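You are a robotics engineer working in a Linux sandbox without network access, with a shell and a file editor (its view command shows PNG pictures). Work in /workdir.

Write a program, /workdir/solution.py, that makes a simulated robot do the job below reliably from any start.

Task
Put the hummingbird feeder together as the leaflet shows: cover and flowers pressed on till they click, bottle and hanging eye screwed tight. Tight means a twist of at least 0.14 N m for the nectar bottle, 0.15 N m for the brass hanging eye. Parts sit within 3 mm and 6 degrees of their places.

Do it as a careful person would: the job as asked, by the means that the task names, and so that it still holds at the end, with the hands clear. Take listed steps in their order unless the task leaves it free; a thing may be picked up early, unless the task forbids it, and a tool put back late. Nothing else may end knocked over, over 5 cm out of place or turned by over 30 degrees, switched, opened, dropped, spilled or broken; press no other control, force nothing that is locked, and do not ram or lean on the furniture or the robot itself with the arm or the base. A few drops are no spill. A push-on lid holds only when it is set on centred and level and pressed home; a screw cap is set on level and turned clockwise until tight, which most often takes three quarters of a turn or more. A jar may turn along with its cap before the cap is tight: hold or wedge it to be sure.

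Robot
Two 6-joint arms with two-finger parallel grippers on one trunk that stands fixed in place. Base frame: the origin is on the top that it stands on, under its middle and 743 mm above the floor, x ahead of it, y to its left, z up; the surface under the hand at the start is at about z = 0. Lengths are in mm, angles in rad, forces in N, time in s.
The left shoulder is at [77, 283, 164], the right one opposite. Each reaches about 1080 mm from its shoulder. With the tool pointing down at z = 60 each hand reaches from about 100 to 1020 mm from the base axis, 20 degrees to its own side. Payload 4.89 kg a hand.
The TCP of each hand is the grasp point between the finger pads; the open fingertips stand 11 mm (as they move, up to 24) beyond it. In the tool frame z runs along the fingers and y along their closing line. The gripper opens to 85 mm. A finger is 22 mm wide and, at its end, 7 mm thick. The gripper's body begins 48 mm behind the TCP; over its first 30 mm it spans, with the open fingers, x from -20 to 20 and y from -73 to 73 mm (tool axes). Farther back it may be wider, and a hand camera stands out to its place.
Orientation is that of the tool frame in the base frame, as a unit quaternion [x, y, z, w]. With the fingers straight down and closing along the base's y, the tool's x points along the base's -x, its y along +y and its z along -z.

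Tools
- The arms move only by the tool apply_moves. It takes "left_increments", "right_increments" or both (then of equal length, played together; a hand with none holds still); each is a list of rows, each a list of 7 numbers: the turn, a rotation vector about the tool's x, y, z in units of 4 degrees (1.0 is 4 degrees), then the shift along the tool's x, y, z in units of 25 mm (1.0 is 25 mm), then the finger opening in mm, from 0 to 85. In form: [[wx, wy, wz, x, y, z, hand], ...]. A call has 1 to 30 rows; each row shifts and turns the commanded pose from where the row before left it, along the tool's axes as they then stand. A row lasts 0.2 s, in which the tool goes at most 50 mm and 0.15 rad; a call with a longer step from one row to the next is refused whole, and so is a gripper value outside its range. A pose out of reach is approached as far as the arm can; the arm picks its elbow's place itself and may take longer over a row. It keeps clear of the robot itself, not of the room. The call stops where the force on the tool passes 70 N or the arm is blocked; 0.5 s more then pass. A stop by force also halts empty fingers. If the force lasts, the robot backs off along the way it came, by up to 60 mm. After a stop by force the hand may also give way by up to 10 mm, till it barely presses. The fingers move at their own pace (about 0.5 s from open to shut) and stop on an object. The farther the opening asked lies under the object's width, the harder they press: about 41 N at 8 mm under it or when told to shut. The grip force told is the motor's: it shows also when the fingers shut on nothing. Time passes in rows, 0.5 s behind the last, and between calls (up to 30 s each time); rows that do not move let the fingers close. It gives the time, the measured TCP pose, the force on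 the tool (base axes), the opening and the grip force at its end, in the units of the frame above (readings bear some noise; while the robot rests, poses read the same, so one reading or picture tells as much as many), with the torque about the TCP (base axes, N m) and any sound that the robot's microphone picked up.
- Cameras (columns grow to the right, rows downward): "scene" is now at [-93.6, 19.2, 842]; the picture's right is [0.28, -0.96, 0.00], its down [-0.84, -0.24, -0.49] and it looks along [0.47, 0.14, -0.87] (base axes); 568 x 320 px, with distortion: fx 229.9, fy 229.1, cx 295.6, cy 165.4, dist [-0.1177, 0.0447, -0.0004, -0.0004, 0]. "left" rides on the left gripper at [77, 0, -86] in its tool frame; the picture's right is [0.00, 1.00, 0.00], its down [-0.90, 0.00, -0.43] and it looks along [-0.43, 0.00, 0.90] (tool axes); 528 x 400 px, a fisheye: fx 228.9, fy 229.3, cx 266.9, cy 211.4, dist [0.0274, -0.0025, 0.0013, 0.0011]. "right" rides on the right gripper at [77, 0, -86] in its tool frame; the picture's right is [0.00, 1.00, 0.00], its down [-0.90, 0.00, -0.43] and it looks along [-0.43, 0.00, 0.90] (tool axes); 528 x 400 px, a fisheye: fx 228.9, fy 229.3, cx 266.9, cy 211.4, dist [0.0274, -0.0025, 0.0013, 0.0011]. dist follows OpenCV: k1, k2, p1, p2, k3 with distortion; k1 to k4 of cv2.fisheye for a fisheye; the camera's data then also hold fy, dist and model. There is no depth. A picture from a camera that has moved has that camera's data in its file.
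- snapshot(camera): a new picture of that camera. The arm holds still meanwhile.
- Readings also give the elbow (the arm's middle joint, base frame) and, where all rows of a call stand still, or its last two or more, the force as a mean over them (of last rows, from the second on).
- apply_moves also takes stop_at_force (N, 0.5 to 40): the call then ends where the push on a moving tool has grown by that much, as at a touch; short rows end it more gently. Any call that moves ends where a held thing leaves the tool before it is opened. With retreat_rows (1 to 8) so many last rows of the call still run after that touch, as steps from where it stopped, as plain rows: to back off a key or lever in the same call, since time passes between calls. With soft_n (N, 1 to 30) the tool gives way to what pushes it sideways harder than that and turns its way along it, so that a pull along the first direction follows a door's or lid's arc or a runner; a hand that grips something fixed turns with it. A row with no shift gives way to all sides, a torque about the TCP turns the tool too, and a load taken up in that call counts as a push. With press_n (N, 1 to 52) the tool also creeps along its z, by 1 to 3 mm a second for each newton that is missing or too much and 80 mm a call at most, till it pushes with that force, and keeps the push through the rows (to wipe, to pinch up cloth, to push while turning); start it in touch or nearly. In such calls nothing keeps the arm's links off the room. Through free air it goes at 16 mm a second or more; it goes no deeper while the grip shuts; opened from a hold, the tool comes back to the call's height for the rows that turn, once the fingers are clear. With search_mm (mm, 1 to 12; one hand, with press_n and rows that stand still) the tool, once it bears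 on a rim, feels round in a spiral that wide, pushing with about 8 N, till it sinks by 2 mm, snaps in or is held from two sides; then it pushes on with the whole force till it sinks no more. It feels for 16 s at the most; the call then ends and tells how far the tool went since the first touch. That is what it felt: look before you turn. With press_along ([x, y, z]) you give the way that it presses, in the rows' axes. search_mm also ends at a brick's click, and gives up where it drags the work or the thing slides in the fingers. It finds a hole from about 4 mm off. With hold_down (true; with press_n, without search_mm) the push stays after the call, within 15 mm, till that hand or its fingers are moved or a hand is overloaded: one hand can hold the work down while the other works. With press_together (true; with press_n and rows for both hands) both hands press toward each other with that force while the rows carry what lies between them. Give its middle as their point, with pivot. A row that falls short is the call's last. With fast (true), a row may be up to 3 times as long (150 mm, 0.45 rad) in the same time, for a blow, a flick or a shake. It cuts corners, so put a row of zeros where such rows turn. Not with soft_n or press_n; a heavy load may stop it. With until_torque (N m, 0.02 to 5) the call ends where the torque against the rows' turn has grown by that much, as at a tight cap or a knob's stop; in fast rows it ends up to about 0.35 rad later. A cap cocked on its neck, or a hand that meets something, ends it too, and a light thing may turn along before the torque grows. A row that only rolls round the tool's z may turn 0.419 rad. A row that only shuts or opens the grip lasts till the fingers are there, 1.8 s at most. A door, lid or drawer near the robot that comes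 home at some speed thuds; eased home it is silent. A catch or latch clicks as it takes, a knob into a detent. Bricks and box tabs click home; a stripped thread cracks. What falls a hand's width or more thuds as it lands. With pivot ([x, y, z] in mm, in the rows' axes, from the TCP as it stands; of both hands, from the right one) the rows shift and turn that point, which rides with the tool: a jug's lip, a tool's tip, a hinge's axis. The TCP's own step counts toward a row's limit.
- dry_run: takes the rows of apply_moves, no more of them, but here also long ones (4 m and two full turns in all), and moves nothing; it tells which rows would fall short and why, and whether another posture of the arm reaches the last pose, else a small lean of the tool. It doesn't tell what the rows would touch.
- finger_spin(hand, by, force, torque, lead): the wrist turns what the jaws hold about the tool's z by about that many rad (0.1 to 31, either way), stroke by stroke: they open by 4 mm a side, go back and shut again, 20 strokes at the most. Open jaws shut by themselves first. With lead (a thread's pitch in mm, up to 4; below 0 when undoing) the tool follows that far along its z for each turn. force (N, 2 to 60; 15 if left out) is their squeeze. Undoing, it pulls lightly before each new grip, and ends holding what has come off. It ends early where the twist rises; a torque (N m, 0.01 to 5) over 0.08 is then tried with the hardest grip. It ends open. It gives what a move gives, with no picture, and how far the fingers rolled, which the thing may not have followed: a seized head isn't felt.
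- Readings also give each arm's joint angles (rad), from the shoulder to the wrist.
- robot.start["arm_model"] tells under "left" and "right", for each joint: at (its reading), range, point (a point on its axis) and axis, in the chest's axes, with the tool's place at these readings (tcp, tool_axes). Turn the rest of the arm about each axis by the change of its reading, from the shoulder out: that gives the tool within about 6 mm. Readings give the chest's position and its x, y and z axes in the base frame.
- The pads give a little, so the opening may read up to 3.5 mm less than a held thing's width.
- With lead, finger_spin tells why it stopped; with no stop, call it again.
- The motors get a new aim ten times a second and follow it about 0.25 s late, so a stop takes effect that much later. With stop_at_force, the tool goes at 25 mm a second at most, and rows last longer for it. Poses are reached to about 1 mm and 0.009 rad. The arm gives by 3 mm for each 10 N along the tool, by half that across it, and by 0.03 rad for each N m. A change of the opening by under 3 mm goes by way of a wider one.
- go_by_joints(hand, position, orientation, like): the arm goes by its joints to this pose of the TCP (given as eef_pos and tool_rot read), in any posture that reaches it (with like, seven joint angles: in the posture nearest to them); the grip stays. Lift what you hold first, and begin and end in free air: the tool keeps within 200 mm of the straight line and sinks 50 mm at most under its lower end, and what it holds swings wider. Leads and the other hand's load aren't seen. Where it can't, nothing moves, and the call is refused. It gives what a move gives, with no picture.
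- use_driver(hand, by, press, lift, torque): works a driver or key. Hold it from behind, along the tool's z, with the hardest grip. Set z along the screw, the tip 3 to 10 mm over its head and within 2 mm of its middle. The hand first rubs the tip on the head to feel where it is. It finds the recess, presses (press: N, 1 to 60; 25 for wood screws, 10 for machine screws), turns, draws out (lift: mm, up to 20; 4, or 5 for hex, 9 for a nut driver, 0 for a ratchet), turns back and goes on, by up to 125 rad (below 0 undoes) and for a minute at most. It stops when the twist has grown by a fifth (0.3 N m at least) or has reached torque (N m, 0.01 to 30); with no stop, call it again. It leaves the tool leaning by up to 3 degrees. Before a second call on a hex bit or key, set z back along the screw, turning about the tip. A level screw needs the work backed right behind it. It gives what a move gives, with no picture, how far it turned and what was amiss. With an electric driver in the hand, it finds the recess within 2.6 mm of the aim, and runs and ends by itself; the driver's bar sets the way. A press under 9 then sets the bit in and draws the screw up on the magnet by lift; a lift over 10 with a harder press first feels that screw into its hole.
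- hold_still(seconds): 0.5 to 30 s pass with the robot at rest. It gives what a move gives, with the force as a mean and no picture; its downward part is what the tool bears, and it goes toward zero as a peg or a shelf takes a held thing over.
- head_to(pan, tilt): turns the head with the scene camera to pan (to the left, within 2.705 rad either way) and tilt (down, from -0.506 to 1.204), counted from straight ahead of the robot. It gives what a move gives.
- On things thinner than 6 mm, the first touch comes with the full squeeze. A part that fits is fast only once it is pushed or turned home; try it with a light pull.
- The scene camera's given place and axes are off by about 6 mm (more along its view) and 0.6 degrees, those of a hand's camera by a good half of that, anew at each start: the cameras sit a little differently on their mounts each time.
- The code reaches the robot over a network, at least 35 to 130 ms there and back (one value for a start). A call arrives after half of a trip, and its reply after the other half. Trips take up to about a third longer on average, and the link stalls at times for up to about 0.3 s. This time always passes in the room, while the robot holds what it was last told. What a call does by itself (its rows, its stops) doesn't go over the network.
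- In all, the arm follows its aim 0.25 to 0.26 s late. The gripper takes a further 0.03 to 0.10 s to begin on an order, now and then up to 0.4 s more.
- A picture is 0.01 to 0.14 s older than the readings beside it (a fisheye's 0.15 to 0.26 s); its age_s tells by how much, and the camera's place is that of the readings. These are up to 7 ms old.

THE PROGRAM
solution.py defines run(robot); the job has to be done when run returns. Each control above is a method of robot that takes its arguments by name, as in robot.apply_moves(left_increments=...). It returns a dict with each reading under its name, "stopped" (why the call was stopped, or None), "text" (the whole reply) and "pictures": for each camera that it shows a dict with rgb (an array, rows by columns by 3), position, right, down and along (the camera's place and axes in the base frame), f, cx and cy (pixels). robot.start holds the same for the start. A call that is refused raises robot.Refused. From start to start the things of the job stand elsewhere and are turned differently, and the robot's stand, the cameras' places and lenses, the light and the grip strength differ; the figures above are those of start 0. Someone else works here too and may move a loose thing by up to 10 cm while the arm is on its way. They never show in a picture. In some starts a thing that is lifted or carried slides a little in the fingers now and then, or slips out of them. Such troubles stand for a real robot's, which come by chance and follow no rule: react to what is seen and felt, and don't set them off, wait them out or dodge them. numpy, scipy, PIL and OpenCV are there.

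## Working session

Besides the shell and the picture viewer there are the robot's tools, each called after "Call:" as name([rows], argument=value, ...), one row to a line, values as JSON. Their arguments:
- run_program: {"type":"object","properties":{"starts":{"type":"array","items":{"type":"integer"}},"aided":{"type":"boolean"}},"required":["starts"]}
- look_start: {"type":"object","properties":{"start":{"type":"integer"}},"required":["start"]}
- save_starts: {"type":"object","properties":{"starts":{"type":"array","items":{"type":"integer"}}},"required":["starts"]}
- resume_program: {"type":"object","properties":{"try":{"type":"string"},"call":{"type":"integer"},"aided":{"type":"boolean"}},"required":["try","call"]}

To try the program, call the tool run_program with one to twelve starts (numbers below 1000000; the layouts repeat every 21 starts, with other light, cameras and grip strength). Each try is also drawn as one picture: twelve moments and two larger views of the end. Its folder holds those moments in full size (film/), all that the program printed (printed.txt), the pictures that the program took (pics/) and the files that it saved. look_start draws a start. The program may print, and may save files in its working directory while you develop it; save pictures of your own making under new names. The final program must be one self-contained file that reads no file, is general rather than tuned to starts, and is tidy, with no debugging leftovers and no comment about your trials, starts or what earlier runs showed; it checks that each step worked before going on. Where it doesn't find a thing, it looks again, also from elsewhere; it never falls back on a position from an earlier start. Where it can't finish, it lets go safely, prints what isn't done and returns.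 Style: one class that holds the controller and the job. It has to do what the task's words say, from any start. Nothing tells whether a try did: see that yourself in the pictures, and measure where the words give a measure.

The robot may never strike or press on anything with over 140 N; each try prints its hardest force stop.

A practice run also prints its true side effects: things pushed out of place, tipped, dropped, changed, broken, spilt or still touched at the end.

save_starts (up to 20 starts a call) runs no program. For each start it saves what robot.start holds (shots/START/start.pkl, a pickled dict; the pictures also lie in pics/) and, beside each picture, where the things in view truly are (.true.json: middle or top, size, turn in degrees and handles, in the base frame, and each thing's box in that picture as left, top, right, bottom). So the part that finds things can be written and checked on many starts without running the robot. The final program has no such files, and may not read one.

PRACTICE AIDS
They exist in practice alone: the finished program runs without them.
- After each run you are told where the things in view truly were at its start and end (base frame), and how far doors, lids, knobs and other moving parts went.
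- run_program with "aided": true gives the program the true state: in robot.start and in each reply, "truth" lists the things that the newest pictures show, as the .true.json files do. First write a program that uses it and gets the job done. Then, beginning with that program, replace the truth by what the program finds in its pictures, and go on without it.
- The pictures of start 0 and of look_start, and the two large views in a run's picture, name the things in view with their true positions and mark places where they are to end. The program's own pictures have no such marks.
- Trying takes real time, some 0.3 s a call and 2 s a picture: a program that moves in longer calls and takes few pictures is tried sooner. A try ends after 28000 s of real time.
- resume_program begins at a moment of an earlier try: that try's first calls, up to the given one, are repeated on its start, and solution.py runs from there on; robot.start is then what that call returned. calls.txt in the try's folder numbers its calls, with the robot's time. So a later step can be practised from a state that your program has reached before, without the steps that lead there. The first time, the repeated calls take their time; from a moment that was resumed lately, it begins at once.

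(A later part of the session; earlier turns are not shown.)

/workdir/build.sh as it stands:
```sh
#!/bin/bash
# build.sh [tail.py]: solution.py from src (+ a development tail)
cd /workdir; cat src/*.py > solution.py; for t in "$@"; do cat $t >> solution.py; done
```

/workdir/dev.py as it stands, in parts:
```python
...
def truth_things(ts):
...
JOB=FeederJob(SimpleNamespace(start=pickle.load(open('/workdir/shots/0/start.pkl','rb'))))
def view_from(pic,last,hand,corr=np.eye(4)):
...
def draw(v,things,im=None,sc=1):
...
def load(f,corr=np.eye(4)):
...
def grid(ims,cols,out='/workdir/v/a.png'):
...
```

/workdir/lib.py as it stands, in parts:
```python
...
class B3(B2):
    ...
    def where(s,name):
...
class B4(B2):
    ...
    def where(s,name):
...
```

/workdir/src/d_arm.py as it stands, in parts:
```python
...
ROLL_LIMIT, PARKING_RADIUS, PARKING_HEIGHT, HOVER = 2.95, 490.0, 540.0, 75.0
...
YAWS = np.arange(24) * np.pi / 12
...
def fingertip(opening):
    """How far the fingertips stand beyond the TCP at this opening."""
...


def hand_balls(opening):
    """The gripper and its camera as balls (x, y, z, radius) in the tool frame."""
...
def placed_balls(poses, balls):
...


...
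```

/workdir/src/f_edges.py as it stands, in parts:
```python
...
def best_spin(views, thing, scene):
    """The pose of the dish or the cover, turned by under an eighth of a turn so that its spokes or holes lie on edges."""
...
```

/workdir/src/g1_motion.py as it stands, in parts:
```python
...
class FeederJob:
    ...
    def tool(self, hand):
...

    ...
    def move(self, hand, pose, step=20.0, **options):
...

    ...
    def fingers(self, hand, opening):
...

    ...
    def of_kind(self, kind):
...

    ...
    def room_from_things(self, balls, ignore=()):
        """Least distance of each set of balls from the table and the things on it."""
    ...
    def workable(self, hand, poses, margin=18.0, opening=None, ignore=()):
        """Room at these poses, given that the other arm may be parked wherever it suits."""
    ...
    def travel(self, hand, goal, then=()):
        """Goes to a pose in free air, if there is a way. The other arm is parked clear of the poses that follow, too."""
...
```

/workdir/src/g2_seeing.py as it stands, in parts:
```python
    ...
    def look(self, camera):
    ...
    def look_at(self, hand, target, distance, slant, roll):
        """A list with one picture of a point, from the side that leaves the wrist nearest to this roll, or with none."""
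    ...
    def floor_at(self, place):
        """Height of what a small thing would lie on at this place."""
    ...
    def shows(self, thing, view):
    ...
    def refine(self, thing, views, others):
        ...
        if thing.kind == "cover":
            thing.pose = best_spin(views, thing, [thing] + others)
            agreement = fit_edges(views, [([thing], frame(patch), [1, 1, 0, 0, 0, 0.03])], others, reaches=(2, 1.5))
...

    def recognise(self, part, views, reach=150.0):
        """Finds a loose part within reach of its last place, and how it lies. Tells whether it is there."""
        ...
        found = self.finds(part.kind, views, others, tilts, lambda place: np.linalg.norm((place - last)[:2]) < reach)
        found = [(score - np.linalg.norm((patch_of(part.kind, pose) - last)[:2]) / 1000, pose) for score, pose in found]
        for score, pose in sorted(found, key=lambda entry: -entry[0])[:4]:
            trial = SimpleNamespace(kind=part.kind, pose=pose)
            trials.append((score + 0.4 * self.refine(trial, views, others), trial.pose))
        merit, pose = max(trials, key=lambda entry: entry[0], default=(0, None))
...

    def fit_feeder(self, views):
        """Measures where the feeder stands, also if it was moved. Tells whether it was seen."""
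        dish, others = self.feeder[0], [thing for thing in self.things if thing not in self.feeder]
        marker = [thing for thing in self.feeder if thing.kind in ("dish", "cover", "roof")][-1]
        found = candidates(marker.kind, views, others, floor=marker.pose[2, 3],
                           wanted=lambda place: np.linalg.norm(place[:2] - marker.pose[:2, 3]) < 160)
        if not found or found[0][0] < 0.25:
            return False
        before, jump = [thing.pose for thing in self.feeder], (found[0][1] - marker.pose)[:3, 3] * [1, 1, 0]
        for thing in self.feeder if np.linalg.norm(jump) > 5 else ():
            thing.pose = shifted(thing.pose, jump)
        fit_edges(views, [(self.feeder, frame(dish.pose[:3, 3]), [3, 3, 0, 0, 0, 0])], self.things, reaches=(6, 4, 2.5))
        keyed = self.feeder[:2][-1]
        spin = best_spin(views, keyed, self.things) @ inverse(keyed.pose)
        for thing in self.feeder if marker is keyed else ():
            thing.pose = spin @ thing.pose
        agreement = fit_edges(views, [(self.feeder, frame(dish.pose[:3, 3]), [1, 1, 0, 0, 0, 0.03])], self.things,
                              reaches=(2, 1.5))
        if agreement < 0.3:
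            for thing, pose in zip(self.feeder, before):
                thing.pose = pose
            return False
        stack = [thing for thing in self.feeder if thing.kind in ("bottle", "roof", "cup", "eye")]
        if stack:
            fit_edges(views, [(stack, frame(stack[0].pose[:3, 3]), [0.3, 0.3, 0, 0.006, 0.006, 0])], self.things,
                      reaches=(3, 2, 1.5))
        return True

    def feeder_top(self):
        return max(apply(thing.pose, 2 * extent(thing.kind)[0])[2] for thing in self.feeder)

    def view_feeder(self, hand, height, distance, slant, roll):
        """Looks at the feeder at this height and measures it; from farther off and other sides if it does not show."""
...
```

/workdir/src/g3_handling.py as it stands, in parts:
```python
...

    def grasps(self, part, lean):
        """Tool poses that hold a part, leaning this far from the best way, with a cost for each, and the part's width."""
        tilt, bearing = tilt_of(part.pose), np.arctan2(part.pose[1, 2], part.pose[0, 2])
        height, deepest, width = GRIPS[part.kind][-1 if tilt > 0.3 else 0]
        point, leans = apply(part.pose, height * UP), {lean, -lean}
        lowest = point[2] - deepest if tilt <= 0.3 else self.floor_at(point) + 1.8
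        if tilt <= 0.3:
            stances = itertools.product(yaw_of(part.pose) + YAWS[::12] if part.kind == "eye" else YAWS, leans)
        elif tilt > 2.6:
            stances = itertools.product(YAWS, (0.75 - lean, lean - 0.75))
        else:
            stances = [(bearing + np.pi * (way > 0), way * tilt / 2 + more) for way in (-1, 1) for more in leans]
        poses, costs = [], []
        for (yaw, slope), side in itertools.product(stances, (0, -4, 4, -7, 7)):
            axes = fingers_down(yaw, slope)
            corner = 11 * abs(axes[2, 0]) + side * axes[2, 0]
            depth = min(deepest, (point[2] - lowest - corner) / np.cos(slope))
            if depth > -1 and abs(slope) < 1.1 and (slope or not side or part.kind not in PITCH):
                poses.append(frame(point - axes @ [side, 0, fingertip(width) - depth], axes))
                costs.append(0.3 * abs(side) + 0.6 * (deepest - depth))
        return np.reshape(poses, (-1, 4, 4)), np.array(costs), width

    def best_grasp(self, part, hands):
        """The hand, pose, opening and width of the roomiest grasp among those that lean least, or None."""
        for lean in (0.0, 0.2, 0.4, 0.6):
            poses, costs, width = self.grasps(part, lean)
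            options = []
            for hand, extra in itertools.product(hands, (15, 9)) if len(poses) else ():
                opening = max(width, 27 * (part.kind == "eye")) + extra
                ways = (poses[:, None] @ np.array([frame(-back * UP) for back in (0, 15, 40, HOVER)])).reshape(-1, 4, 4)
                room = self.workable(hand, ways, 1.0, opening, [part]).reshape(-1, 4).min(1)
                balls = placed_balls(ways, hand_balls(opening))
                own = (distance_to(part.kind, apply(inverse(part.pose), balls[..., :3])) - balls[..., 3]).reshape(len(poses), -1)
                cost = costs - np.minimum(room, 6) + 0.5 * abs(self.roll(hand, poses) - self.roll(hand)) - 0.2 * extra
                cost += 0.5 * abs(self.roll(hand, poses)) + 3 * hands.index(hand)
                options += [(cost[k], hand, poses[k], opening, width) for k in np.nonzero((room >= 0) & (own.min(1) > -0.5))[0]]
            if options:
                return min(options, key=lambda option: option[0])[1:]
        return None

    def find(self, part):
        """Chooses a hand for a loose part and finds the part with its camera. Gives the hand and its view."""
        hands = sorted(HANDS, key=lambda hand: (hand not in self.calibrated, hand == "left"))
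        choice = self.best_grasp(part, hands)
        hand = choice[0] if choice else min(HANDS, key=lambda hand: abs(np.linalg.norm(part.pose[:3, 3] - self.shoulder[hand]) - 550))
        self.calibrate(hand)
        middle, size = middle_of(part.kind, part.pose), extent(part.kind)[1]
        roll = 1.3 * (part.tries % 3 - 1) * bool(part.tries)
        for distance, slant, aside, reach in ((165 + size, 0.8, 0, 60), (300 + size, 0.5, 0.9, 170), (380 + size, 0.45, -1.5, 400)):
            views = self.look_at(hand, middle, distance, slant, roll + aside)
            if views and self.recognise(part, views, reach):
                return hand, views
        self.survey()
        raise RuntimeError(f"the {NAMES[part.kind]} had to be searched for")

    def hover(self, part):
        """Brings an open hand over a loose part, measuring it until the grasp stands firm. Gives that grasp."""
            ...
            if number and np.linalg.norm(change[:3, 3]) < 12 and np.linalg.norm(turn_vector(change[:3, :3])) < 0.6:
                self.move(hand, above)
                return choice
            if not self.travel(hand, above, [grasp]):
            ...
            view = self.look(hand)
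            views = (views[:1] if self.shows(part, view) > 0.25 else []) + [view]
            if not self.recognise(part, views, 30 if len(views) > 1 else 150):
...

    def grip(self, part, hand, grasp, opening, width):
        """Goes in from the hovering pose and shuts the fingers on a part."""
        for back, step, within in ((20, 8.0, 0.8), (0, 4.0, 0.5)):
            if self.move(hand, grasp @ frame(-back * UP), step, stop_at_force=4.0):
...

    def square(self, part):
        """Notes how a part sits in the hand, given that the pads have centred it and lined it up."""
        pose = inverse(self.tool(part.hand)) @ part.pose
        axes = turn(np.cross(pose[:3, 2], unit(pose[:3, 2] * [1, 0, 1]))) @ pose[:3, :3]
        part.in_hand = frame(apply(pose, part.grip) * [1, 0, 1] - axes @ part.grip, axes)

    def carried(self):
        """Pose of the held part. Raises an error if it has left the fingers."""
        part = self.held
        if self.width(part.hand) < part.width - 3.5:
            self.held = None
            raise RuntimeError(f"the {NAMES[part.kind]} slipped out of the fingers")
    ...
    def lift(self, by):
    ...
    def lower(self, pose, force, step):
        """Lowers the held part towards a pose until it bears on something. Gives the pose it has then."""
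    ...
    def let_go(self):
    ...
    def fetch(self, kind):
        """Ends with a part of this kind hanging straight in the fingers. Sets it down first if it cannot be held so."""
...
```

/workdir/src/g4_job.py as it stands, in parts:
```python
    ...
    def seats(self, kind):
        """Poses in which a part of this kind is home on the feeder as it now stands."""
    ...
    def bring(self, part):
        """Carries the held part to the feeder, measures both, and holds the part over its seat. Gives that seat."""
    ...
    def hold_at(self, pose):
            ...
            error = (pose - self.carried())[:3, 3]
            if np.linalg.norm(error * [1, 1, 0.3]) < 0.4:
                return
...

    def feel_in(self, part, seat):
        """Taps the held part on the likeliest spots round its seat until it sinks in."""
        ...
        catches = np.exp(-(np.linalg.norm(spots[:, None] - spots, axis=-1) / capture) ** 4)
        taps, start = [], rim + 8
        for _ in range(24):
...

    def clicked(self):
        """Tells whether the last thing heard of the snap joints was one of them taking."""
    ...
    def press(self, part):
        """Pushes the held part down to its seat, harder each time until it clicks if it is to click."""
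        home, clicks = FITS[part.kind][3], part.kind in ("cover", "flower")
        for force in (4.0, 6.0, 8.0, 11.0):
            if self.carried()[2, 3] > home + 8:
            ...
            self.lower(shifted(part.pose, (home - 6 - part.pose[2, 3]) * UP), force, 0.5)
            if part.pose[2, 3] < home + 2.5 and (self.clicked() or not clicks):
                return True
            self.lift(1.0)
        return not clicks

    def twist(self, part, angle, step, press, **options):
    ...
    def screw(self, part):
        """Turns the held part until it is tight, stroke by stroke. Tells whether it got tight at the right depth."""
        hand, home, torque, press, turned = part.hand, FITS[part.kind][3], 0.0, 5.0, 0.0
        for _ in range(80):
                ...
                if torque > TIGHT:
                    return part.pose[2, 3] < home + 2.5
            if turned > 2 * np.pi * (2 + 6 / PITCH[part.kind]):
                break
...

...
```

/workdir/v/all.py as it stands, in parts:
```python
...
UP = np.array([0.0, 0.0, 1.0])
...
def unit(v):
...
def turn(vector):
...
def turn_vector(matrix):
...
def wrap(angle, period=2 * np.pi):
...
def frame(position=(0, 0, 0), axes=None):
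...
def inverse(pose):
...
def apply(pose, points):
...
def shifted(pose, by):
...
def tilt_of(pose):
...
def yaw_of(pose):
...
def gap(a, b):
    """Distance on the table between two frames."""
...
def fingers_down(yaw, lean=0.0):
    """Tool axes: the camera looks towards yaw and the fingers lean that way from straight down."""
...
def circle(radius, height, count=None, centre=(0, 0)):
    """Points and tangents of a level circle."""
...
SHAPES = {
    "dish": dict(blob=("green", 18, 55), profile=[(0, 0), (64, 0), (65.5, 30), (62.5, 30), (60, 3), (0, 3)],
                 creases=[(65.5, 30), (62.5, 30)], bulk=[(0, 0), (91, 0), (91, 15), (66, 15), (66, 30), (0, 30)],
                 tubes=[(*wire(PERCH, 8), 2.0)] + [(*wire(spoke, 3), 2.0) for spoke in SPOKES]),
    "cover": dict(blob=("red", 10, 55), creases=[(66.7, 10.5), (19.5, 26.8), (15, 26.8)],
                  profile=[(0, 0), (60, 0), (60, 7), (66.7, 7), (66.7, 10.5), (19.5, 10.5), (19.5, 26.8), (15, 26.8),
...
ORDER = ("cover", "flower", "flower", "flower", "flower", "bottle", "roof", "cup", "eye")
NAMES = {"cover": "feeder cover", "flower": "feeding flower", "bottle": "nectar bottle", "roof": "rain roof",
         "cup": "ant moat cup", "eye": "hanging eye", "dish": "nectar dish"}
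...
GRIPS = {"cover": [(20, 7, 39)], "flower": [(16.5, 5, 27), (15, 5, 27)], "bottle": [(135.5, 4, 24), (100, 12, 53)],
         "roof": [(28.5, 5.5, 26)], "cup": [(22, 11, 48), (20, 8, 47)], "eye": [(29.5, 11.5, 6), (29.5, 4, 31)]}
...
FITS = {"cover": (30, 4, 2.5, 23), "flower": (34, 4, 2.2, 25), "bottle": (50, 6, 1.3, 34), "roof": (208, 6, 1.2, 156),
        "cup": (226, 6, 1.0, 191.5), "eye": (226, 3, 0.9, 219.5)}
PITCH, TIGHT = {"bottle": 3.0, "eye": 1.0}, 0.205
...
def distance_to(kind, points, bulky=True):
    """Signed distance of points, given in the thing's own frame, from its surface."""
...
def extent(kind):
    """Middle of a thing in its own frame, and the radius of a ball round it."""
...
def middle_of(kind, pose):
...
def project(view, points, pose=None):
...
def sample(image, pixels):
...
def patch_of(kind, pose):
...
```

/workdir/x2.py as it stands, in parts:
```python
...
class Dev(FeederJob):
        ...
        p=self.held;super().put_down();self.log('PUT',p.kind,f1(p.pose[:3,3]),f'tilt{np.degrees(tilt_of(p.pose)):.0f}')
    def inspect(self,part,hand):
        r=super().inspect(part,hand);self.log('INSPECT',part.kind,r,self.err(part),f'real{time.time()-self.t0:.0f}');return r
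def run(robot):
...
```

```bash
cd /workdir; head -90 runs/022_start0/printed.txt | cut -c1-200
```

```text
54s c23 p10 SURVEY [] cov(296,286) blo(305,-118) roo(274,478) dis(302,97) lea(623,373 y-97) cup(149,198) bot(530,-9) flo(164,80) flo(171,-5) eye(450,301) flo(379,-208) flo(214,-223)
81s c26 p11  feeder True (302.6 102.8) moved5.9 err(2.6 2.8 -0.0) t0 dyaw1
86s c28 p12  feeder True (298.4 97.9) moved6.4 err(-1.6 -2.1 -0.0) t0 dyaw2
90s c30 p13  feeder True (301.5 93.0) moved5.8 err(1.5 -7.0 -0.0) t0 dyaw1
95s c32 p14  feeder True (305.6 103.0) moved10.8 err(5.6 3.0 -0.0) t0 dyaw0
95s c32 p14 CAL right (0.2 3.0 8.9) (-1.1 1.8 -3.8) err(0.1 -0.2 -0.0) t0 dyaw0
105s c35 p15  rec cover 1 True (296.0 287.5 0.0) tilt0 moved1.2 err(0.0 0.5 -0.6) t0 dyaw0
110s c38 p16  rec cover 2 True (296.1 287.7 0.0) tilt0 moved0.2 err(0.1 0.7 -0.6) t0 dyaw0
126s c49 p16 GRIP cover right w38.3 lean0 roll-0.0 (-0.3 0.0 15.1)
131s c52 p17  held cover shift (0.3 0.1 0.1) deg (0.1 -0.3 0.2) err(-0.2 0.3 0.1) t0 dyaw0
131s c52 p17  feeder False (300.1 99.8) moved0.0 err(0.1 -0.2 -0.0) t0 dyaw0
134s c54 p18  held cover shift (0.0 0.2 0.1) deg (0.0 -0.1 0.2) err(-0.1 0.6 -0.9) t0 dyaw-0
134s c54 p18  feeder True (300.5 100.0) moved0.5 err(0.5 0.0 -0.0) t0 dyaw0
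137s c55 p18 FEEL cover (300.5 100.0 23.0)
146s c59 p18   low f2.5 (300.8 100.2 23.8) stop (-1.3 -0.4 -0.1)
147s c60 p18 HEARD ['snap']
147s c60 p18   low f4.0 (301.0 99.8 22.7) stop (-0.9 0.6 -0.3)
152s c64 p19  feeder True (301.1 99.5) moved0.8 err(0.1 -0.5 -0.6) t0 dyaw0
152s c64 p19 INSPECT cover True err(0.1 -0.5 -0.6) t0 dyaw0 real205
158s c66 p20  rec flower 1 True (160.5 101.7 12.3) tilt87 moved21.7 err(-3.0 7.8 2.8) t0
168s c70 p21  rec flower 2 True (165.5 84.1 0.0) tilt0 moved18.3 err(-0.5 0.1 0.3) t0
176s c73 p22  rec flower 2 True (165.6 84.1 0.0) tilt0 moved0.1 err(-0.4 0.1 0.3) t0
190s c80 p22 GRIP flower right w27.2 lean0 roll-1.1 (0.4 0.0 18.9)
197s c83 p23  held flower shift (-0.1 0.2 -0.7) deg (-0.0 -0.0 -0.0) err(-1.0 0.1 0.8) t0
197s c83 p23  feeder True (301.5 99.5) moved0.3 err(0.5 -0.5 -0.6) t0 dyaw0
200s c84 p23 FEEL flower (347.4 101.5 25.0)
208s c88 p23   low f2.5 (347.5 100.8 27.7)  (-1.6 0.4 0.1)
210s c89 p23 HEARD ['snap']
210s c89 p23   low f4.0 (347.2 101.1 26.0) stop (-0.3 0.4 0.2)
216s c93 p24  feeder True (301.7 99.5) moved0.3 err(-0.3 0.5 -0.6) t0 dyaw0
216s c93 p24 INSPECT flower True err(-0.3 0.3 -0.7) t0 real288
222s c95 p25  rec flower 1 True (167.3 17.9 12.3) tilt87 moved23.0 err(-1.9 8.0 2.8) t0
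226s c98 p26  rec flower 2 True (171.3 0.6 0.0) tilt0 moved17.8 err(-0.7 0.6 0.3) t0
231s c100 p27  rec flower 2 True (171.4 0.4 0.0) tilt0 moved0.3 err(-0.6 0.4 0.3) t0
247s c110 p27 GRIP flower right w27.6 lean0 roll1.4 (-8.1 0.0 19.1)
254s c113 p28  held flower shift (0.1 0.3 0.8) deg (-0.0 0.1 -0.0) err(-0.6 1.3 -1.3) t1
254s c113 p28  feeder True (301.7 99.5) moved0.0 err(-0.3 0.5 -0.6) t0 dyaw0
256s c114 p28 FEEL flower (300.1 145.5 25.0)
265s c118 p28   low f2.5 (300.2 146.2 26.1)  (0.2 -0.8 0.0)
267s c119 p28 HEARD ['snap']
267s c119 p28   low f4.0 (299.9 146.0 24.7) stop (0.1 0.3 -0.5)
273s c123 p29  feeder True (301.9 99.2) moved0.4 err(-0.1 0.2 -0.6) t0 dyaw-0
273s c123 p29 INSPECT flower True err(-0.6 0.2 -0.7) t0 real376
279s c125 p30  rec flower 1 True (379.4 -199.3 0.0) tilt0 moved8.3 err(0.4 0.7 0.3) t0
285s c128 p31  rec flower 2 True (379.2 -200.2 -0.0) tilt0 moved0.9 err(0.2 -0.2 0.2) t0
301s c137 p31 GRIP flower right w27.4 lean0 roll-0.5 (0.2 0.0 20.4)
309s c140 p32  held flower shift (-0.1 0.3 0.2) deg (-0.0 0.0 -0.0) err(-0.2 0.2 -0.5) t0
309s c140 p32  feeder True (302.1 99.8) moved0.6 err(0.1 0.8 -0.6) t0 dyaw-0
312s c141 p32 FEEL flower (256.1 98.3 25.0)
320s c145 p32   low f2.5 (256.9 97.5 27.7)  (-0.8 -0.1 0.6)
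322s c146 p32 HEARD ['snap']
322s c146 p32   low f4.0 (256.5 97.7 24.7) stop (-1.1 0.7 0.5)
328s c150 p33  feeder True (301.9 99.1) moved0.7 err(-0.1 0.1 -0.6) t0 dyaw-0
328s c150 p33 INSPECT flower True err(-0.0 0.5 -0.8) t0 real457
340s c153 p34  feeder True (302.9 98.3) moved1.3 err(0.9 -0.7 -0.6) t0 dyaw0
345s c155 p35  feeder True (300.5 97.4) moved2.6 err(-1.5 -1.6 -0.6) t0 dyaw-13
350s c157 p36  feeder True (300.5 99.0) moved1.6 err(-1.5 -0.0 -0.6) t0 dyaw0
355s c159 p37  feeder True (302.1 99.8) moved1.8 err(0.1 0.8 -0.6) t0 dyaw-13
355s c159 p37 CAL left (0.6 1.1 1.7) (1.7 1.2 2.4) err(-0.4 -0.4 -0.0) t0 dyaw-15
361s c161 p38  rec flower 1 True (218.0 -234.5 12.3) tilt87 moved12.4 err(3.1 -8.1 2.8) t0
366s c164 p39  rec flower 2 True (217.1 -234.8 12.3) tilt87 moved0.9 err(2.7 -8.1 2.8) t0
383s c175 p39 GRIP flower left w27.1 lean21 roll-0.1 (1.0 0.0 18.8)
385s c177 p40  held flower shift (-0.3 0.0 -2.7) deg (-0.0 -0.1 -0.0) err(2.1 -7.0 5.5) t1
398s c183 p40   low f2.5 (171.6 -36.1 -0.2) stop (-1.0 0.4 -0.4)
401s c185 p40 PUT flower (171.6 -36.1 -0.2) tilt20
411s c188 p41  rec flower 1 True (178.3 -13.9 3.1) tilt51 moved23.3 err(3.6 -0.3 0.6) t51
416s c191 p42  rec flower 2 True (177.4 -13.2 3.1) tilt51 moved1.1 err(3.3 -0.1 0.6) t51
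Trying again: no room to grip the feeding flower
429s c194 p43  rec flower 1 True (166.7 -13.7 3.1) tilt51 moved10.7 err(-0.9 -1.3 0.6) t51
433s c196 p44  rec flower 2 True (166.8 -13.1 3.1) tilt51 moved0.6 err(-0.9 -0.7 0.6) t51
446s c204 p44 GRIP flower left w27.8 lean25 roll-0.2 (-0.1 0.0 18.4)
448s c206 p45  held flower shift (0.2 -0.2 1.3) deg (0.0 0.6 -0.0) err(-0.2 -0.2 -2.3) t50
461s c213 p45   low f2.5 (171.1 -32.4 -0.6) stop (0.2 0.0 0.4)
465s c215 p45 PUT flower (171.1 -32.4 -0.6) tilt0
475s c218 p46  rec flower 1 True (170.8 -30.3 -0.0) tilt0 moved2.0 err(-0.2 0.7 0.2) t0
480s c220 p47  rec flower 2 True (171.0 -30.5 0.0) tilt0 moved0.2 err(0.0 0.5 0.3) t0
496s c229 p47 GRIP flower right w26.8 lean0 roll1.2 (-4.0 0.0 19.7)
502s c232 p48  held flower shift (0.1 0.1 0.0) deg (-0.0 -0.1 0.0) err(0.2 1.0 -0.5) t0
502s c232 p48  feeder True (302.3 99.1) moved0.8 err(0.3 0.1 -0.6) t0 dyaw0
505s c233 p48 FEEL flower (304.0 53.1 25.0)
513s c237 p48   low f2.5 (303.1 53.6 26.7)  (0.1 0.2 0.5)
515s c238 p48 HEARD ['snap']
515s c238 p48   low f4.0 (303.1 53.7 24.8) stop (-0.2 0.5 -1.5)
521s c242 p49  feeder True (301.4 98.8) moved1.0 err(-0.6 -0.2 -0.6) t0 dyaw17
525s c244 p50  feeder True (301.5 98.6) moved0.2 err(-0.5 -0.4 -0.6) t0 dyaw-15
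534s c247 p51  feeder True (302.0 99.1) moved0.7 err(0.0 0.1 -0.6) t0 dyaw25
534s c247 p51 INSPECT flower False err(19.8 5.0 -0.7) t0 real773
Trying again: the feeding flower is not home
543s c249 p52  rec flower 1 True (302.0 56.9 52.4) tilt180 moved20.9 err(-1.0 3.9 6.1) t0
548s c252 p53  rec flower 2 True (303.7 51.0 27.8) tilt0 moved6.1 err(0.7 -1.9 2.1) t0
```

```bash
cd /workdir; cat >> dev.py <<'E'
def restore(run,*ns):
    """JOB as it was at the last of these pictures; gives the views"""
    d0=glob.glob(f'/workdir/runs/{run}*')[0] if not os.path.isdir(run) else run;V=[]
    for n in ns:
        d=pickle.load(open(f'{d0}/{n:03d}.pkl','rb'));JOB.things=[];JOB.feeder=[];JOB.held=None
        for k,p,f,h in d['things']:
            JOB.add(k,p);t=JOB.things[-1]
            if f:JOB.feeder.append(t)
            if h:JOB.held=t;t.in_hand=d['in_hand'];t.hand=d['hand'];t.width=d['last'][d['hand']+'_opening'];t.grip=GRIPS[k][0][0]*UP
        JOB.feeder.sort(key=lambda t:(('dish',)+ORDER).index(t.kind))
        v=view_from(d['pic'],d['last'],d['hand'],d['corr']);v['truth']=truth_things(d['truth']);V.append(v)
    return V
def nearest(kind,xy): return min(JOB.of_kind(kind),key=lambda t:np.linalg.norm(t.pose[:2,3]-xy))
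def crop(v,things,at,half=100,sc=4):
    c=(project(v,np.array(at,float))*sc).astype(int);im=cv2.copyMakeBorder(draw(v,things,sc=sc),half,half,half,half,0)
    return im[c[1]:c[1]+2*half,c[0]:c[0]+2*half]
E
cat > t12.py <<'E'
exec(open('/workdir/dev.py').read())
ims=[]
for ns,xy in [((20,),(166,84)),((25,),(172,0)),((38,),(211,-217)),((38,39),(211,-217))]:
    V=restore('022',*ns);p=nearest('flower',xy);O=JOB.others(p);print(ns)
    for tilt in (0,.89,1.52,np.pi):
        for s,pose in JOB.finds('flower',V,O,[tilt],lambda q:np.linalg.norm(q[:2]-xy)<60):
            t=SimpleNamespace(kind='flower',pose=pose);a=JOB.refine(t,V,O);print(' ',tilt,f'{s:.2f} {a:.2f}',t.pose[:3,3])
    ims.append(crop(V[-1],[('flower',frame([*xy,0]))],[*xy,10],150))
V=restore('022',17);ims.append(draw(V[0],[(t.kind,t.pose) for t in JOB.feeder]))
grid(ims,5)
E
python3 t12.py
```

```text
(20,)
  0 0.85 0.64 [165.44  84.38  -0.  ]
  0.89 0.84 0.54 [161.17  99.22   3.12]
  1.52 0.85 0.70 [160.46 101.7   12.32]
  3.141592653589793 0.76 0.42 [160.81  93.76  20.5 ]
(25,)
  0 0.85 0.66 [171.47   0.57   0.  ]
  0.89 0.84 0.64 [173.89  15.79   3.12]
  1.52 0.85 0.71 [167.29  17.88  12.32]
  3.141592653589793 0.76 0.43 [171.29  10.97  20.5 ]
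(38,)
  0 0.86 0.64 [ 210.91 -218.12   -0.  ]
  0.89 0.86 0.63 [ 220.75 -229.67    3.12]
  1.52 0.87 0.67 [ 218.   -234.53   12.32]
  3.141592653589793 0.79 0.37 [ 215.58 -227.25   20.5 ]
(38, 39)
  0 0.86 0.65 [ 210.88 -218.1    -0.  ]
  0.89 0.85 0.58 [ 219.74 -230.29    3.12]
  1.52 0.86 0.66 [ 217.11 -234.76   12.32]
  3.141592653589793 0.78 0.35 [ 214.95 -227.09   20.5 ]
```

View /workdir/v/a.png

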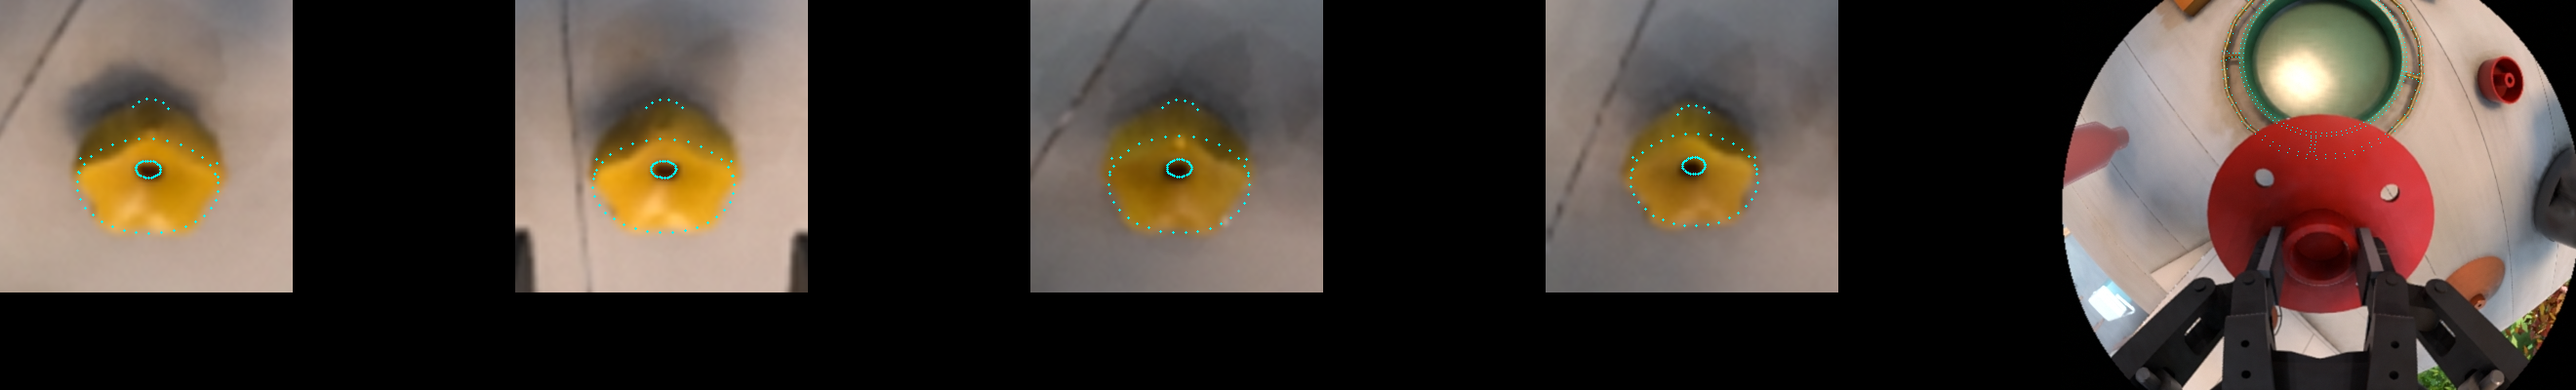

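```bash
cd /workdir; cat > ed.py <<'E'
import re
def sub(f,old,new):
    p='/workdir/src/'+f;s=open(p).read();assert s.count(old)==1,(f,old,s.count(old));open(p,'w').write(s.replace(old,new))
def fn(f,name,new):
    """replace a function or method by name"""
    p='/workdir/src/'+f;s=open(p).read();m=re.search(r'^( *)def '+name+r'\(',s,re.M);ind=m.group(1)
    e=re.search(r'^ {0,%d}(?=[^\s])'%len(ind),s[m.end():].split('\n',1)[1],re.M)
    off=m.end()+len(s[m.end():].split('\n',1)[0])+1
    end=off+e.start() if e else len(s)
    body=s[m.start():end];tail=body[len(body.rstrip('\n')):]
    open(p,'w').write(s[:m.start()]+(new.strip('\n')+tail if new else '')+s[end:])
E
cat > /tmp/p.py <<'E'
exec(open('/workdir/ed.py').read())
fn('f_edges.py','best_spin','''
def spin_into_place(views, things):
    """Turns things about the first one's axis until their spokes, holes and flowers lie on edges in the views."""
    centre, curves = frame(things[0].pose[:3, 3]), []
    for thing in things:
        shape = SHAPES[thing.kind]
        marks = [(points + side * radius * np.cross(tangents, UP), tangents)
                 for points, tangents, radius in shape.get("tubes", [])[1:] for side in (-1, 1)]
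        marks += [circle(13.3, 20.5, 20), circle(2.4, 15.5, 12)] if thing.kind == "flower" else shape.get("lines", [])
        curves += [apply(inverse(centre) @ thing.pose, [points, points + 0.1 * tangents]) for points, tangents in marks]
    spins = np.arange(-120, 120) * np.pi / 120
    points, ahead = np.einsum("sij,cpj->cspi", turn(spins[:, None] * UP), np.concatenate(curves, 1)) + centre[:3, 3]
    clarity = np.zeros(len(spins))
    for view in views:
        pixels = project(view, points)
        normals = 1.2 * unit(project(view, ahead) - pixels)[..., ::-1] * [1, -1]
        change = np.linalg.norm(sample(view["tones"], pixels + normals) - sample(view["tones"], pixels - normals), axis=-1)
        clarity += (np.minimum(change, 0.2) * sample(view["free"], pixels + normals) * sample(view["free"], pixels - normals)).sum(1)
    best = spins[np.argmax(clarity)]
    best = max(wrap(best + YAWS[::6]), key=lambda spin: np.interp(spin, spins, clarity) * (1 - 0.1 * abs(spin)))
    for thing in things:
        thing.pose = centre @ frame(axes=turn(UP * best)) @ inverse(centre) @ thing.pose
''')
sub('g2_seeing.py','thing.pose = best_spin(views, thing, [thing] + others)','spin_into_place(views, [thing])')
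sub('g2_seeing.py','''trials.append((score + 0.4 * self.refine(trial, views, others), trial.pose))''','''trials.append((score + 0.4 * self.refine(trial, views, others), trial.pose))''')
sub('g2_seeing.py','''        found = [(score - np.linalg.norm((patch_of(part.kind, pose) - last)[:2]) / 1000, pose) for score, pose in found]
''','''        found = [(score - np.linalg.norm((patch_of(part.kind, pose) - last)[:2]) / 1000
                  - (0.03 + 0.05 * (len(views) < 2)) * (tilt_of(pose) > 0.3), pose) for score, pose in found]
''')
fn('g2_seeing.py','fit_feeder','''
    def fit_feeder(self, views):
        """Measures where the feeder stands, also if it was moved. Tells whether it was seen."""
        before, marker = [thing.pose for thing in self.feeder], self.feeder[0]
        for thing in self.feeder:
            marker = thing if thing.kind in ("cover", "roof") else marker

        def fit_from(jump):
            for thing, pose in zip(self.feeder, before):
                thing.pose = shifted(pose, jump)
            pivot = frame(self.feeder[0].pose[:3, 3])
            fit_edges(views, [(self.feeder, pivot, [3, 3, 0, 0, 0, 0])], self.things, reaches=(7, 4, 2.5))
            if marker.kind != "roof":
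                spin_into_place(views, self.feeder)
            return fit_edges(views, [(self.feeder, pivot, [1, 1, 0, 0, 0, 0.03])], self.things, reaches=(2, 1.5))

        if fit_from(0) < 0.55:
            for thing, pose in zip(self.feeder, before):
                thing.pose = pose
            found = candidates(marker.kind, views, self.of_kind("leaflet"), floor=marker.pose[2, 3],
                               wanted=lambda place: np.linalg.norm(place[:2] - marker.pose[:2, 3]) < 160)
            jumps = [np.zeros(3)] + [(pose - marker.pose)[:3, 3] * [1, 1, 0] for score, pose in found[:2] if score > 0.15]
            if fit_from(max(jumps, key=fit_from)) < 0.35:
                for thing, pose in zip(self.feeder, before):
                    thing.pose = pose
                return False
        stack = [thing for thing in self.feeder if thing.kind in ("bottle", "roof", "cup", "eye") and thing.fast]
        if stack:
            fit_edges(views, [(stack, frame(stack[0].pose[:3, 3]), [0.3, 0.3, 0, 0.006, 0.006, 0])], self.things,
                      reaches=(3, 2, 1.5))
        return True
''')
fn('g3_handling.py','grasps','''
    def grasps(self, part, lean):
        """Tool poses (stance, offset on the pad) that hold a part with this extra lean, their costs, and the part's width."""
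        tilt, bearing = tilt_of(part.pose), np.arctan2(part.pose[1, 2], part.pose[0, 2])
        height, deepest, width = GRIPS[part.kind][-1 if tilt > 0.3 else 0]
        point, leans = apply(part.pose, height * UP), {lean, -lean}
        lowest = point[2] - deepest if tilt <= 0.3 else self.floor_at(point) + 1.8
        if tilt > 2.6:
            stances = [(yaw, way * (0.75 - lean), 0) for yaw in YAWS for way in (-1, 1)]
        elif tilt > 0.3:
            stances = [(bearing + np.pi * (way > 0), way * tilt / 2 + more, 0) for way in (-1, 1) for more in leans]
        elif part.kind == "eye":
            stances = [(yaw_of(part.pose) + half + askew, slope, 12 * abs(askew))
                       for half in (0, np.pi) for askew in (0, -0.3, 0.3, -0.6, 0.6) for slope in leans]
        else:
            stances = [(yaw, slope, 0) for yaw in YAWS for slope in leans]
        poses, costs = [], []
        for (yaw, slope, cost), side in itertools.product(stances, (0, -4, 4, -7, 7)):
            axes = fingers_down(yaw, slope)
            corner = 11 * abs(axes[2, 0]) + side * axes[2, 0]
            depth = min(deepest, (point[2] - lowest - corner) / np.cos(slope))
            sound = depth > -1 and abs(slope) < 1.1 and (slope or not side or part.kind not in PITCH)
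            poses.append(frame(point - axes @ [side, 0, fingertip(width) - depth], axes))
            costs.append(cost + 0.5 * abs(side) + 0.6 * (deepest - depth) if sound else np.inf)
        return np.reshape(poses, (-1, 5, 4, 4)), np.reshape(costs, (-1, 5)), width
''')
fn('g3_handling.py','best_grasp','''
    def best_grasp(self, part, hands):
        """The hand, pose, opening and width of the roomiest grasp among those that lean least, or None."""
        for lean in (0.0, 0.2, 0.4, 0.6):
            poses, costs, width = self.grasps(part, lean)
            ways = poses[:, :, None] @ np.array([frame(-back * UP) for back in (0, 15, 40, HOVER)])
            options, efforts = [], {}
            for hand in hands:
                room = self.workable(hand, ways[:, 0, ::3].reshape(-1, 4, 4), -50.0, width + 15).reshape(-1, 2).min(1)
                roll = self.roll(hand, poses[:, 0])
                effort = 0.5 * abs(roll - self.roll(hand)) + 0.5 * abs(roll) + 3 * hands.index(hand) - 0.1 * np.minimum(room, 12)
                efforts[hand] = np.where(room >= 0, effort, np.inf)
            for extra in (15, 9):
                opening = max(width, 27 * (part.kind == "eye")) + extra
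                balls = placed_balls(ways.reshape(-1, 4, 4), hand_balls(opening)).reshape(costs.size, -1, 4)
                room = self.room_from_things(balls, [part]).reshape(costs.shape)
                own = distance_to(part.kind, apply(inverse(part.pose), balls[..., :3])) - balls[..., 3]
                fits = (room > 1) & (own.min(1).reshape(costs.shape) > -0.5)
                for hand in hands:
                    cost = np.where(fits, costs + efforts[hand][:, None] - 1.5 * np.minimum(room, 5) - 0.2 * extra, np.inf)
                    options.append((cost.min(), hand, poses.reshape(-1, 4, 4)[cost.argmin()], opening, width))
            cost, *choice = min(options, key=lambda option: option[0])
            if cost < np.inf:
                return choice
        return None
''')
sub('g3_handling.py','''            if views and self.recognise(part, views, reach):
                return hand, views
''','''            if views and self.recognise(part, views, reach):
                if tilt_of(part.pose) > 0.3:
                    views += self.look_at(hand, middle_of(part.kind, part.pose), 165 + size, 0.5, self.roll(hand) - 1.6 * np.sign(self.roll(hand)))
                    self.recognise(part, views, 30)
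                return hand, views
''')
sub('g3_handling.py','''                self.move(hand, above)
                return choice''','''                if np.linalg.norm(change[:3, 3]) > 4 or np.linalg.norm(turn_vector(change[:3, :3])) > 0.1:
                    self.move(hand, above)
                return choice''')
sub('g3_handling.py','views = (views[:1] if self.shows','views = (views[:2] if self.shows')
sub('g3_handling.py','((20, 8.0, 0.8), (0, 4.0, 0.5))','((20, 8.0, 1.6), (0, 4.0, 0.9))')
fn('g3_handling.py','square','''
    def square(self, part):
        """Notes how a part sits in the hand, given that the pads have centred it and lined it up."""
        pose = inverse(self.tool(part.hand)) @ part.pose
        along = unit(pose[:3, 2] * [1, 0, 1])
        across = unit(pose[:3, 1] - along * (along @ pose[:3, 1]))
        if part.kind == "eye" and part.width < 12:
            across = np.array([0, np.sign(across[1]), 0])
        axes = np.column_stack([np.cross(across, along), across, along])
        part.in_hand = frame(apply(pose, part.grip) * [1, 0, 1] - axes @ part.grip, axes)
''')
sub('g4_job.py','''            if np.linalg.norm(error * [1, 1, 0.3]) < 0.4:''','''            if np.linalg.norm(error * [1, 1, 0.3]) < 0.45 * FITS[part.kind][2]:''')
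sub('g4_job.py','taps, start = [], rim + 8','taps, start = [], rim + 5')
sub('g4_job.py','''        for force in (4.0, 6.0, 8.0, 11.0):''','''        for force in (4.0, 5.5, 7.0, 9.0):''')
sub('g4_job.py','''            if part.pose[2, 3] < home + 2.5 and (self.clicked() or not clicks):
                return True
            self.lift(1.0)
        return not clicks
''','''            if part.pose[2, 3] < home + 2.5 and (self.clicked() or not clicks):
                break
            self.lift(1.0)
''')
sub('g4_job.py',"Tells whether it got tight at the right depth.","Tells whether it got tight.")
sub('g4_job.py',"return part.pose[2, 3] < home + 2.5\n            if turned","return True\n            if turned")
sub('g4_job.py',"hand, home, torque, press, turned = part.hand, FITS[part.kind][3], 0.0, 5.0, 0.0","hand, torque, press, turned = part.hand, 0.0, 5.0, 0.0")
fn('g4_job.py','inspect','''
    def inspect(self, part):
        """Looks at a part that was put on. Gives how far above its seat it sits, or None if it is not there."""
        home, left_at = FITS[part.kind][3], part.pose[2, 3]
        part.pose = frame(min(self.seats(part.kind), key=lambda seat: gap(seat, part.pose))[:3, 3], turn(UP * yaw_of(part.pose)))
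        self.feeder.append(part)
        for roll in (self.roll(part.hand) / 2, 2.0, -2.0):
            views = self.view_feeder(part.hand, middle_of(part.kind, part.pose)[2], 170 + extent(part.kind)[1], 0.8, roll)
            trials = []
            for above in {0, round(left_at - home)}:
                trial = SimpleNamespace(kind=part.kind, pose=shifted(part.pose, above * UP))
                agreement = fit_edges(views, [([trial], frame(trial.pose[:3, 3]), [0.2, 0.2, 3, 0, 0, 0])], self.others(part))
                trials.append((agreement * (self.shows(trial, views[0]) > 0.2), trial.pose[2, 3] - home))
            if max(trials)[0] > 0.3:
                return max(trials)[1]
        self.feeder.remove(part)
        return None
''')
fn('g4_job.py','mount','''
    def grip_again(self, part):
        """Takes hold of a part that is on the feeder but not yet home."""
        choice = self.best_grasp(part, [part.hand])
        if choice:
            self.fingers(part.hand, choice[2])
        if not (choice and self.travel(part.hand, choice[1] @ frame(-HOVER * UP)) and self.fit_feeder([self.look(part.hand)])):
            raise RuntimeError(f"no way back to the {NAMES[part.kind]}")
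        self.grip(part, *(self.best_grasp(part, [part.hand]) or choice))
        self.feeder.remove(part)

    def mount(self, kind):
        """Puts one part on the feeder, makes it fast, and checks by sight that it is home."""
        part, self.sounds = self.feeder[-1], []
        if part.fast:
            part = self.fetch(kind)
            self.feel_in(part, self.bring(part))
        else:
            self.grip_again(part)
        tight = self.screw(part) if kind in PITCH else self.press(part) is None
        if "pop" in self.sounds and not self.clicked():
            self.lower(shifted(part.pose, -5 * UP), 8.0, 0.5)
        part.opening = part.width + 8 if kind == "flower" else part.opening
        self.let_go()
        above = self.inspect(part)
        if above is None:
            raise RuntimeError(f"the {NAMES[kind]} did not stay on")
        part.fast = tight and above < 2.0
        if not part.fast:
            part.pose = shifted(part.pose, above * UP)
            raise RuntimeError(f"the {NAMES[kind]} is not home yet")
''')
E
python3 /tmp/p.py; sed -i 's/def inspect(self,part,hand):/def inspect(self,part):/; s/super().inspect(part,hand)/super().inspect(part)/' x2.py
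cat > t12.py <<'E'
exec(open('/workdir/dev.py').read())
import io,contextlib
fe=fit_edges;last=[0]
def fit_edges(*a,**k):
    r=fe(*a,**k);last.append(round(r,2));return r
for n in [11,12,13,14,17,18,19,23,24,28,29,32,33,34,35,36,37,48,49]:
    V=restore('022',n);t0=time.time();del last[:]
    if JOB.held:JOB.carried()
    f=JOB.feeder[:2][-1];T=[t for t in V[0]['truth'] if t['kind']==f.kind][0]
    if n in (35,36,37,48,49):
        V0=restore('022',34);F=[t.pose for t in JOB.feeder];V=restore('022',n);f=JOB.feeder[1]
        for t,p in zip(JOB.feeder,F):t.pose=p
        JOB.feeder=JOB.feeder[:5]
    r=JOB.fit_feeder(V);print(n,r,f.pose[:2,3]-T['centre'][:2],np.degrees(wrap(yaw_of(f.pose)-yaw_of(T['pose']),np.pi/2)).round(1),last,f'{time.time()-t0:.2f}')
E
python3 t12.py; python3 t11.py
```

```text
11 True [2.64 2.81] 1.5 [np.float64(0.28), np.float64(0.3), np.float64(0.28), np.float64(0.3), np.float64(0.3), np.float64(0.36), np.float64(0.3), np.float64(0.36)] 0.33
12 True [-1.57 -2.23] 1.5 [np.float64(0.41), np.float64(0.43), np.float64(0.41), np.float64(0.43), np.float64(0.46), np.float64(0.47), np.float64(0.46), np.float64(0.47)] 0.43
13 True [-1.66 -1.79] -0.1 [np.float64(0.4), np.float64(0.41), np.float64(0.4), np.float64(0.41), np.float64(0.38), np.float64(0.39), np.float64(0.4), np.float64(0.41)] 0.40
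14 True [5.65 2.93] 0.1 [np.float64(0.32), np.float64(0.4), np.float64(0.32), np.float64(0.4), np.float64(0.48), np.float64(0.54), np.float64(0.48), np.float64(0.54)] 0.34
17 True [0.84 0.21] 0.4 [np.float64(0.57), np.float64(0.58)] 0.07
18 True [0.5  0.01] 0.4 [np.float64(0.54), np.float64(0.55), np.float64(0.54), np.float64(0.55), np.float64(0.55), np.float64(0.54), np.float64(0.54), np.float64(0.55)] 0.39
19 True [ 0.12 -0.45] 0.3 [np.float64(0.74), np.float64(0.76)] 0.15
23 True [ 0.46 -0.51] 0.5 [np.float64(0.74), np.float64(0.75)] 0.12
24 True [-0.25  0.52] 0.3 [np.float64(0.7), np.float64(0.71)] 0.17
28 True [-0.27  0.53] 0.1 [np.float64(0.75), np.float64(0.75)] 0.16
29 True [-0.06  0.24] -0.0 [np.float64(0.68), np.float64(0.69)] 0.22
32 True [0.08 0.77] -0.1 [np.float64(0.78), np.float64(0.78)] 0.23
33 True [-0.08  0.11] 0.0 [np.float64(0.68), np.float64(0.67)] 0.25
34 True [ 0.92 -0.68] 0.1 [np.float64(0.75), np.float64(0.74)] 0.22
35 True [-0.8  -1.86] -0.1 [np.float64(0.74), np.float64(0.74)] 0.33
36 True [-1.54 -0.02] 0.2 [np.float64(0.73), np.float64(0.73)] 0.35
37 True [-0.37  0.75] 0.0 [np.float64(0.7), np.float64(0.69)] 0.42
48 True [0.27 0.1 ] 0.2 [np.float64(0.69), np.float64(0.68)] 0.47
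49 True [-0.58  0.2 ] 0.0 [np.float64(0.66), np.float64(0.67)] 0.38
0: roR11 cuR coR flR flR flL flR boR eyR 2.1s
1: roL cuR coR flR flR flR flR boR eyL 1.6s
2: roL cuR23 coR flR flR flR flR boR eyR 2.4s
3: roL cuR coR flR flR flR flR11 boR eyR 2.1s
4: roR11 cuR coR flR23 flL flR34 flL boR eyR 3.0s
5: roL cuR23 coR flR flR flR flR boR ey-NONE 1.8s
6: roL11 cuR coR flR flR flR flR boR eyR 1.3s
7: roL cuR23 coR flR flR flR flR boR eyL 1.7s
8: roL cuR coR flL flR flR flR boR eyR 1.5s
9: roL cuR23 coR flR flR flR flR boR eyR 2.4s
10: roL cuR11 coR11 flR flR flR flR boR eyR 2.2s
11: roL cuR34 coR flR flR flR flR boR eyR 2.6s
12: roL cuL coR flR flR flR flR boR eyR 1.6s
13: roL cuR34 coR flR flR flR flR boR eyL 1.8s
14: roR cuL coR flR flR flR flR boR eyR34 1.9s
15: roR cuR coR flR flR flR flR boR eyR34 1.8s
16: roL11 cuR coR flR flR flR flR boR eyR 1.5s
17: roL11 cuR coR flR flR flR flR boR eyL 1.8s
18: roR cuR coR flR flR flR flR boR eyR 1.4s
19: roL cuR34 coR flR flR flR flR boR eyL 1.9s
20: roL cuR coR flR flR flR flR boR eyR 1.3s
```

```bash
cd /workdir; cat > /tmp/p.py <<'E'
exec(open('/workdir/ed.py').read())
sub('g2_seeing.py','''            pivot = frame(self.feeder[0].pose[:3, 3])
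            fit_edges(views, [(self.feeder, pivot, [3, 3, 0, 0, 0, 0])], self.things, reaches=(7, 4, 2.5))
            if marker.kind != "roof":
                spin_into_place(views, self.feeder)
            return fit_edges(views, [(self.feeder, pivot, [1, 1, 0, 0, 0, 0.03])], self.things, reaches=(2, 1.5))
''','''            pivot, copies = frame(self.feeder[0].pose[:3, 3]), [dict(view) for view in views]
            slack = [0, 0, 6 * (views[0]["hand"] not in self.calibrated), 0, 0, 0]
            fit_edges(copies, [(self.feeder, pivot, [3, 3, 0, 0, 0, 0])], self.things, slack, (7, 4, 2.5))
            if marker.kind != "roof":
                spin_into_place(copies, self.feeder)
            return fit_edges(copies, [(self.feeder, pivot, [1, 1, 0, 0, 0, 0.03])], self.things, slack, (2, 1.5))
''')
sub('g2_seeing.py',"if fit_from(0) < 0.55:","if fit_from(0) < 0.5:")
sub('g2_seeing.py',"key=fit_from)) < 0.35:","key=fit_from)) < 0.33:")
E
python3 /tmp/p.py; sed -i 's/round(r,2)/float(round(r,2))/; s/for n in \[11,12,13,14,17.*/for n in [11,12,13,14]:/' t12.py; python3 t12.py; cat drytest.py | head -40; ./build.sh x2.py
```

```text
11 True [1.88 2.93] 1.0 [0.39, 0.43, 0.39, 0.43, 0.46, 0.45, 0.46, 0.45] 0.54
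12 True [-4.47 -2.43] -0.2 [0.35, 0.4, 0.35, 0.4, 0.65, 0.68, 0.65, 0.68] 0.51
13 True [ 0.77 -4.09] -0.1 [0.47, 0.48, 0.47, 0.48, 0.71, 0.75, 0.71, 0.75] 0.55
14 True [4.06 0.87] -0.2 [0.41, 0.46, 0.41, 0.46, 0.68, 0.66, 0.68, 0.66] 0.51
import pickle,re
exec(open('src/a_head.py').read()+open('src/d_arm.py').read())
D=pickle.load(open('runs/011_start0/dry.pkl','rb'))
SH={h:np.array([60,420*SIDE[h],164.]) for h in HANDS}
st=pickle.load(open('shots/0/start.pkl','rb'))
for h in HANDS:
    T=frame(st[h+'_eef_pos'],Rotation.from_quat(st[h+'_tool_rot']).as_matrix())[None]
    print(arm_links(SH[h],SIDE[h],T)[0][0,2,3:6],st[h+'_elbow'],roll_of(SH[h],SIDE[h],T),st[h+'_joint angles'],np.abs(poses_with_roll(SH[h],SIDE[h],T[:,:3,3],T[:,:3,2],roll_of(SH[h],SIDE[h],T))-T).max())
res={0:[],1:[],2:[]}
for i,(h,way,t,cur) in enumerate(D):
    o='left' if h=='right' else 'right'
    p0,p1,R=np.array(way[-2][0],float),np.array(way[-1][0],float),way[-1][1]
    m=re.findall(r'\(row (\d): ([^;]*); short by ([\d.]+) mm and ([\d.]+)',t)
    if m and (int(m[0][0])!=len(way) or 'meet' not in m[0][1]):continue
    short=float(m[0][2]) if m else 0
    T=frame(p1+unit(p0-p1)*short,R)[None]
    L,ex=arm_links(SH[h],SIDE[h],T);Lo,_=arm_links(SH[o],SIDE[o],frame(*cur[o])[None])
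    hb=placed_balls(T,hand_balls(85));B=np.concatenate([link_balls(L[:,5:]),hb],1)
    own=capsule_room(B,L[:,:3])[0];ownw=capsule_room(link_balls(L[:,5:]),L[:,:3])[0]
    allb=np.concatenate([link_balls(L[:,2:]),hb],1)
    mast=capsule_room(allb,MAST)[0];oth=capsule_room(allb,Lo[0])[0]
    g=0 if i<160 else 1 if i<280 else 2
    res[g].append((bool(m),round([own,mast,oth][g]),int(T[0,2,3]),bool(ex[0]),short,round(ownw)))
for g in res:
    print(g,'short:',sorted((r[1],r[2])+(() if r[3] else ('X',)) for r in res[g] if r[0]))
    print(g,'ok   :',sorted((r[1],r[2])+(() if r[3] else ('X',)) for r in res[g] if not r[0])[:22])
```

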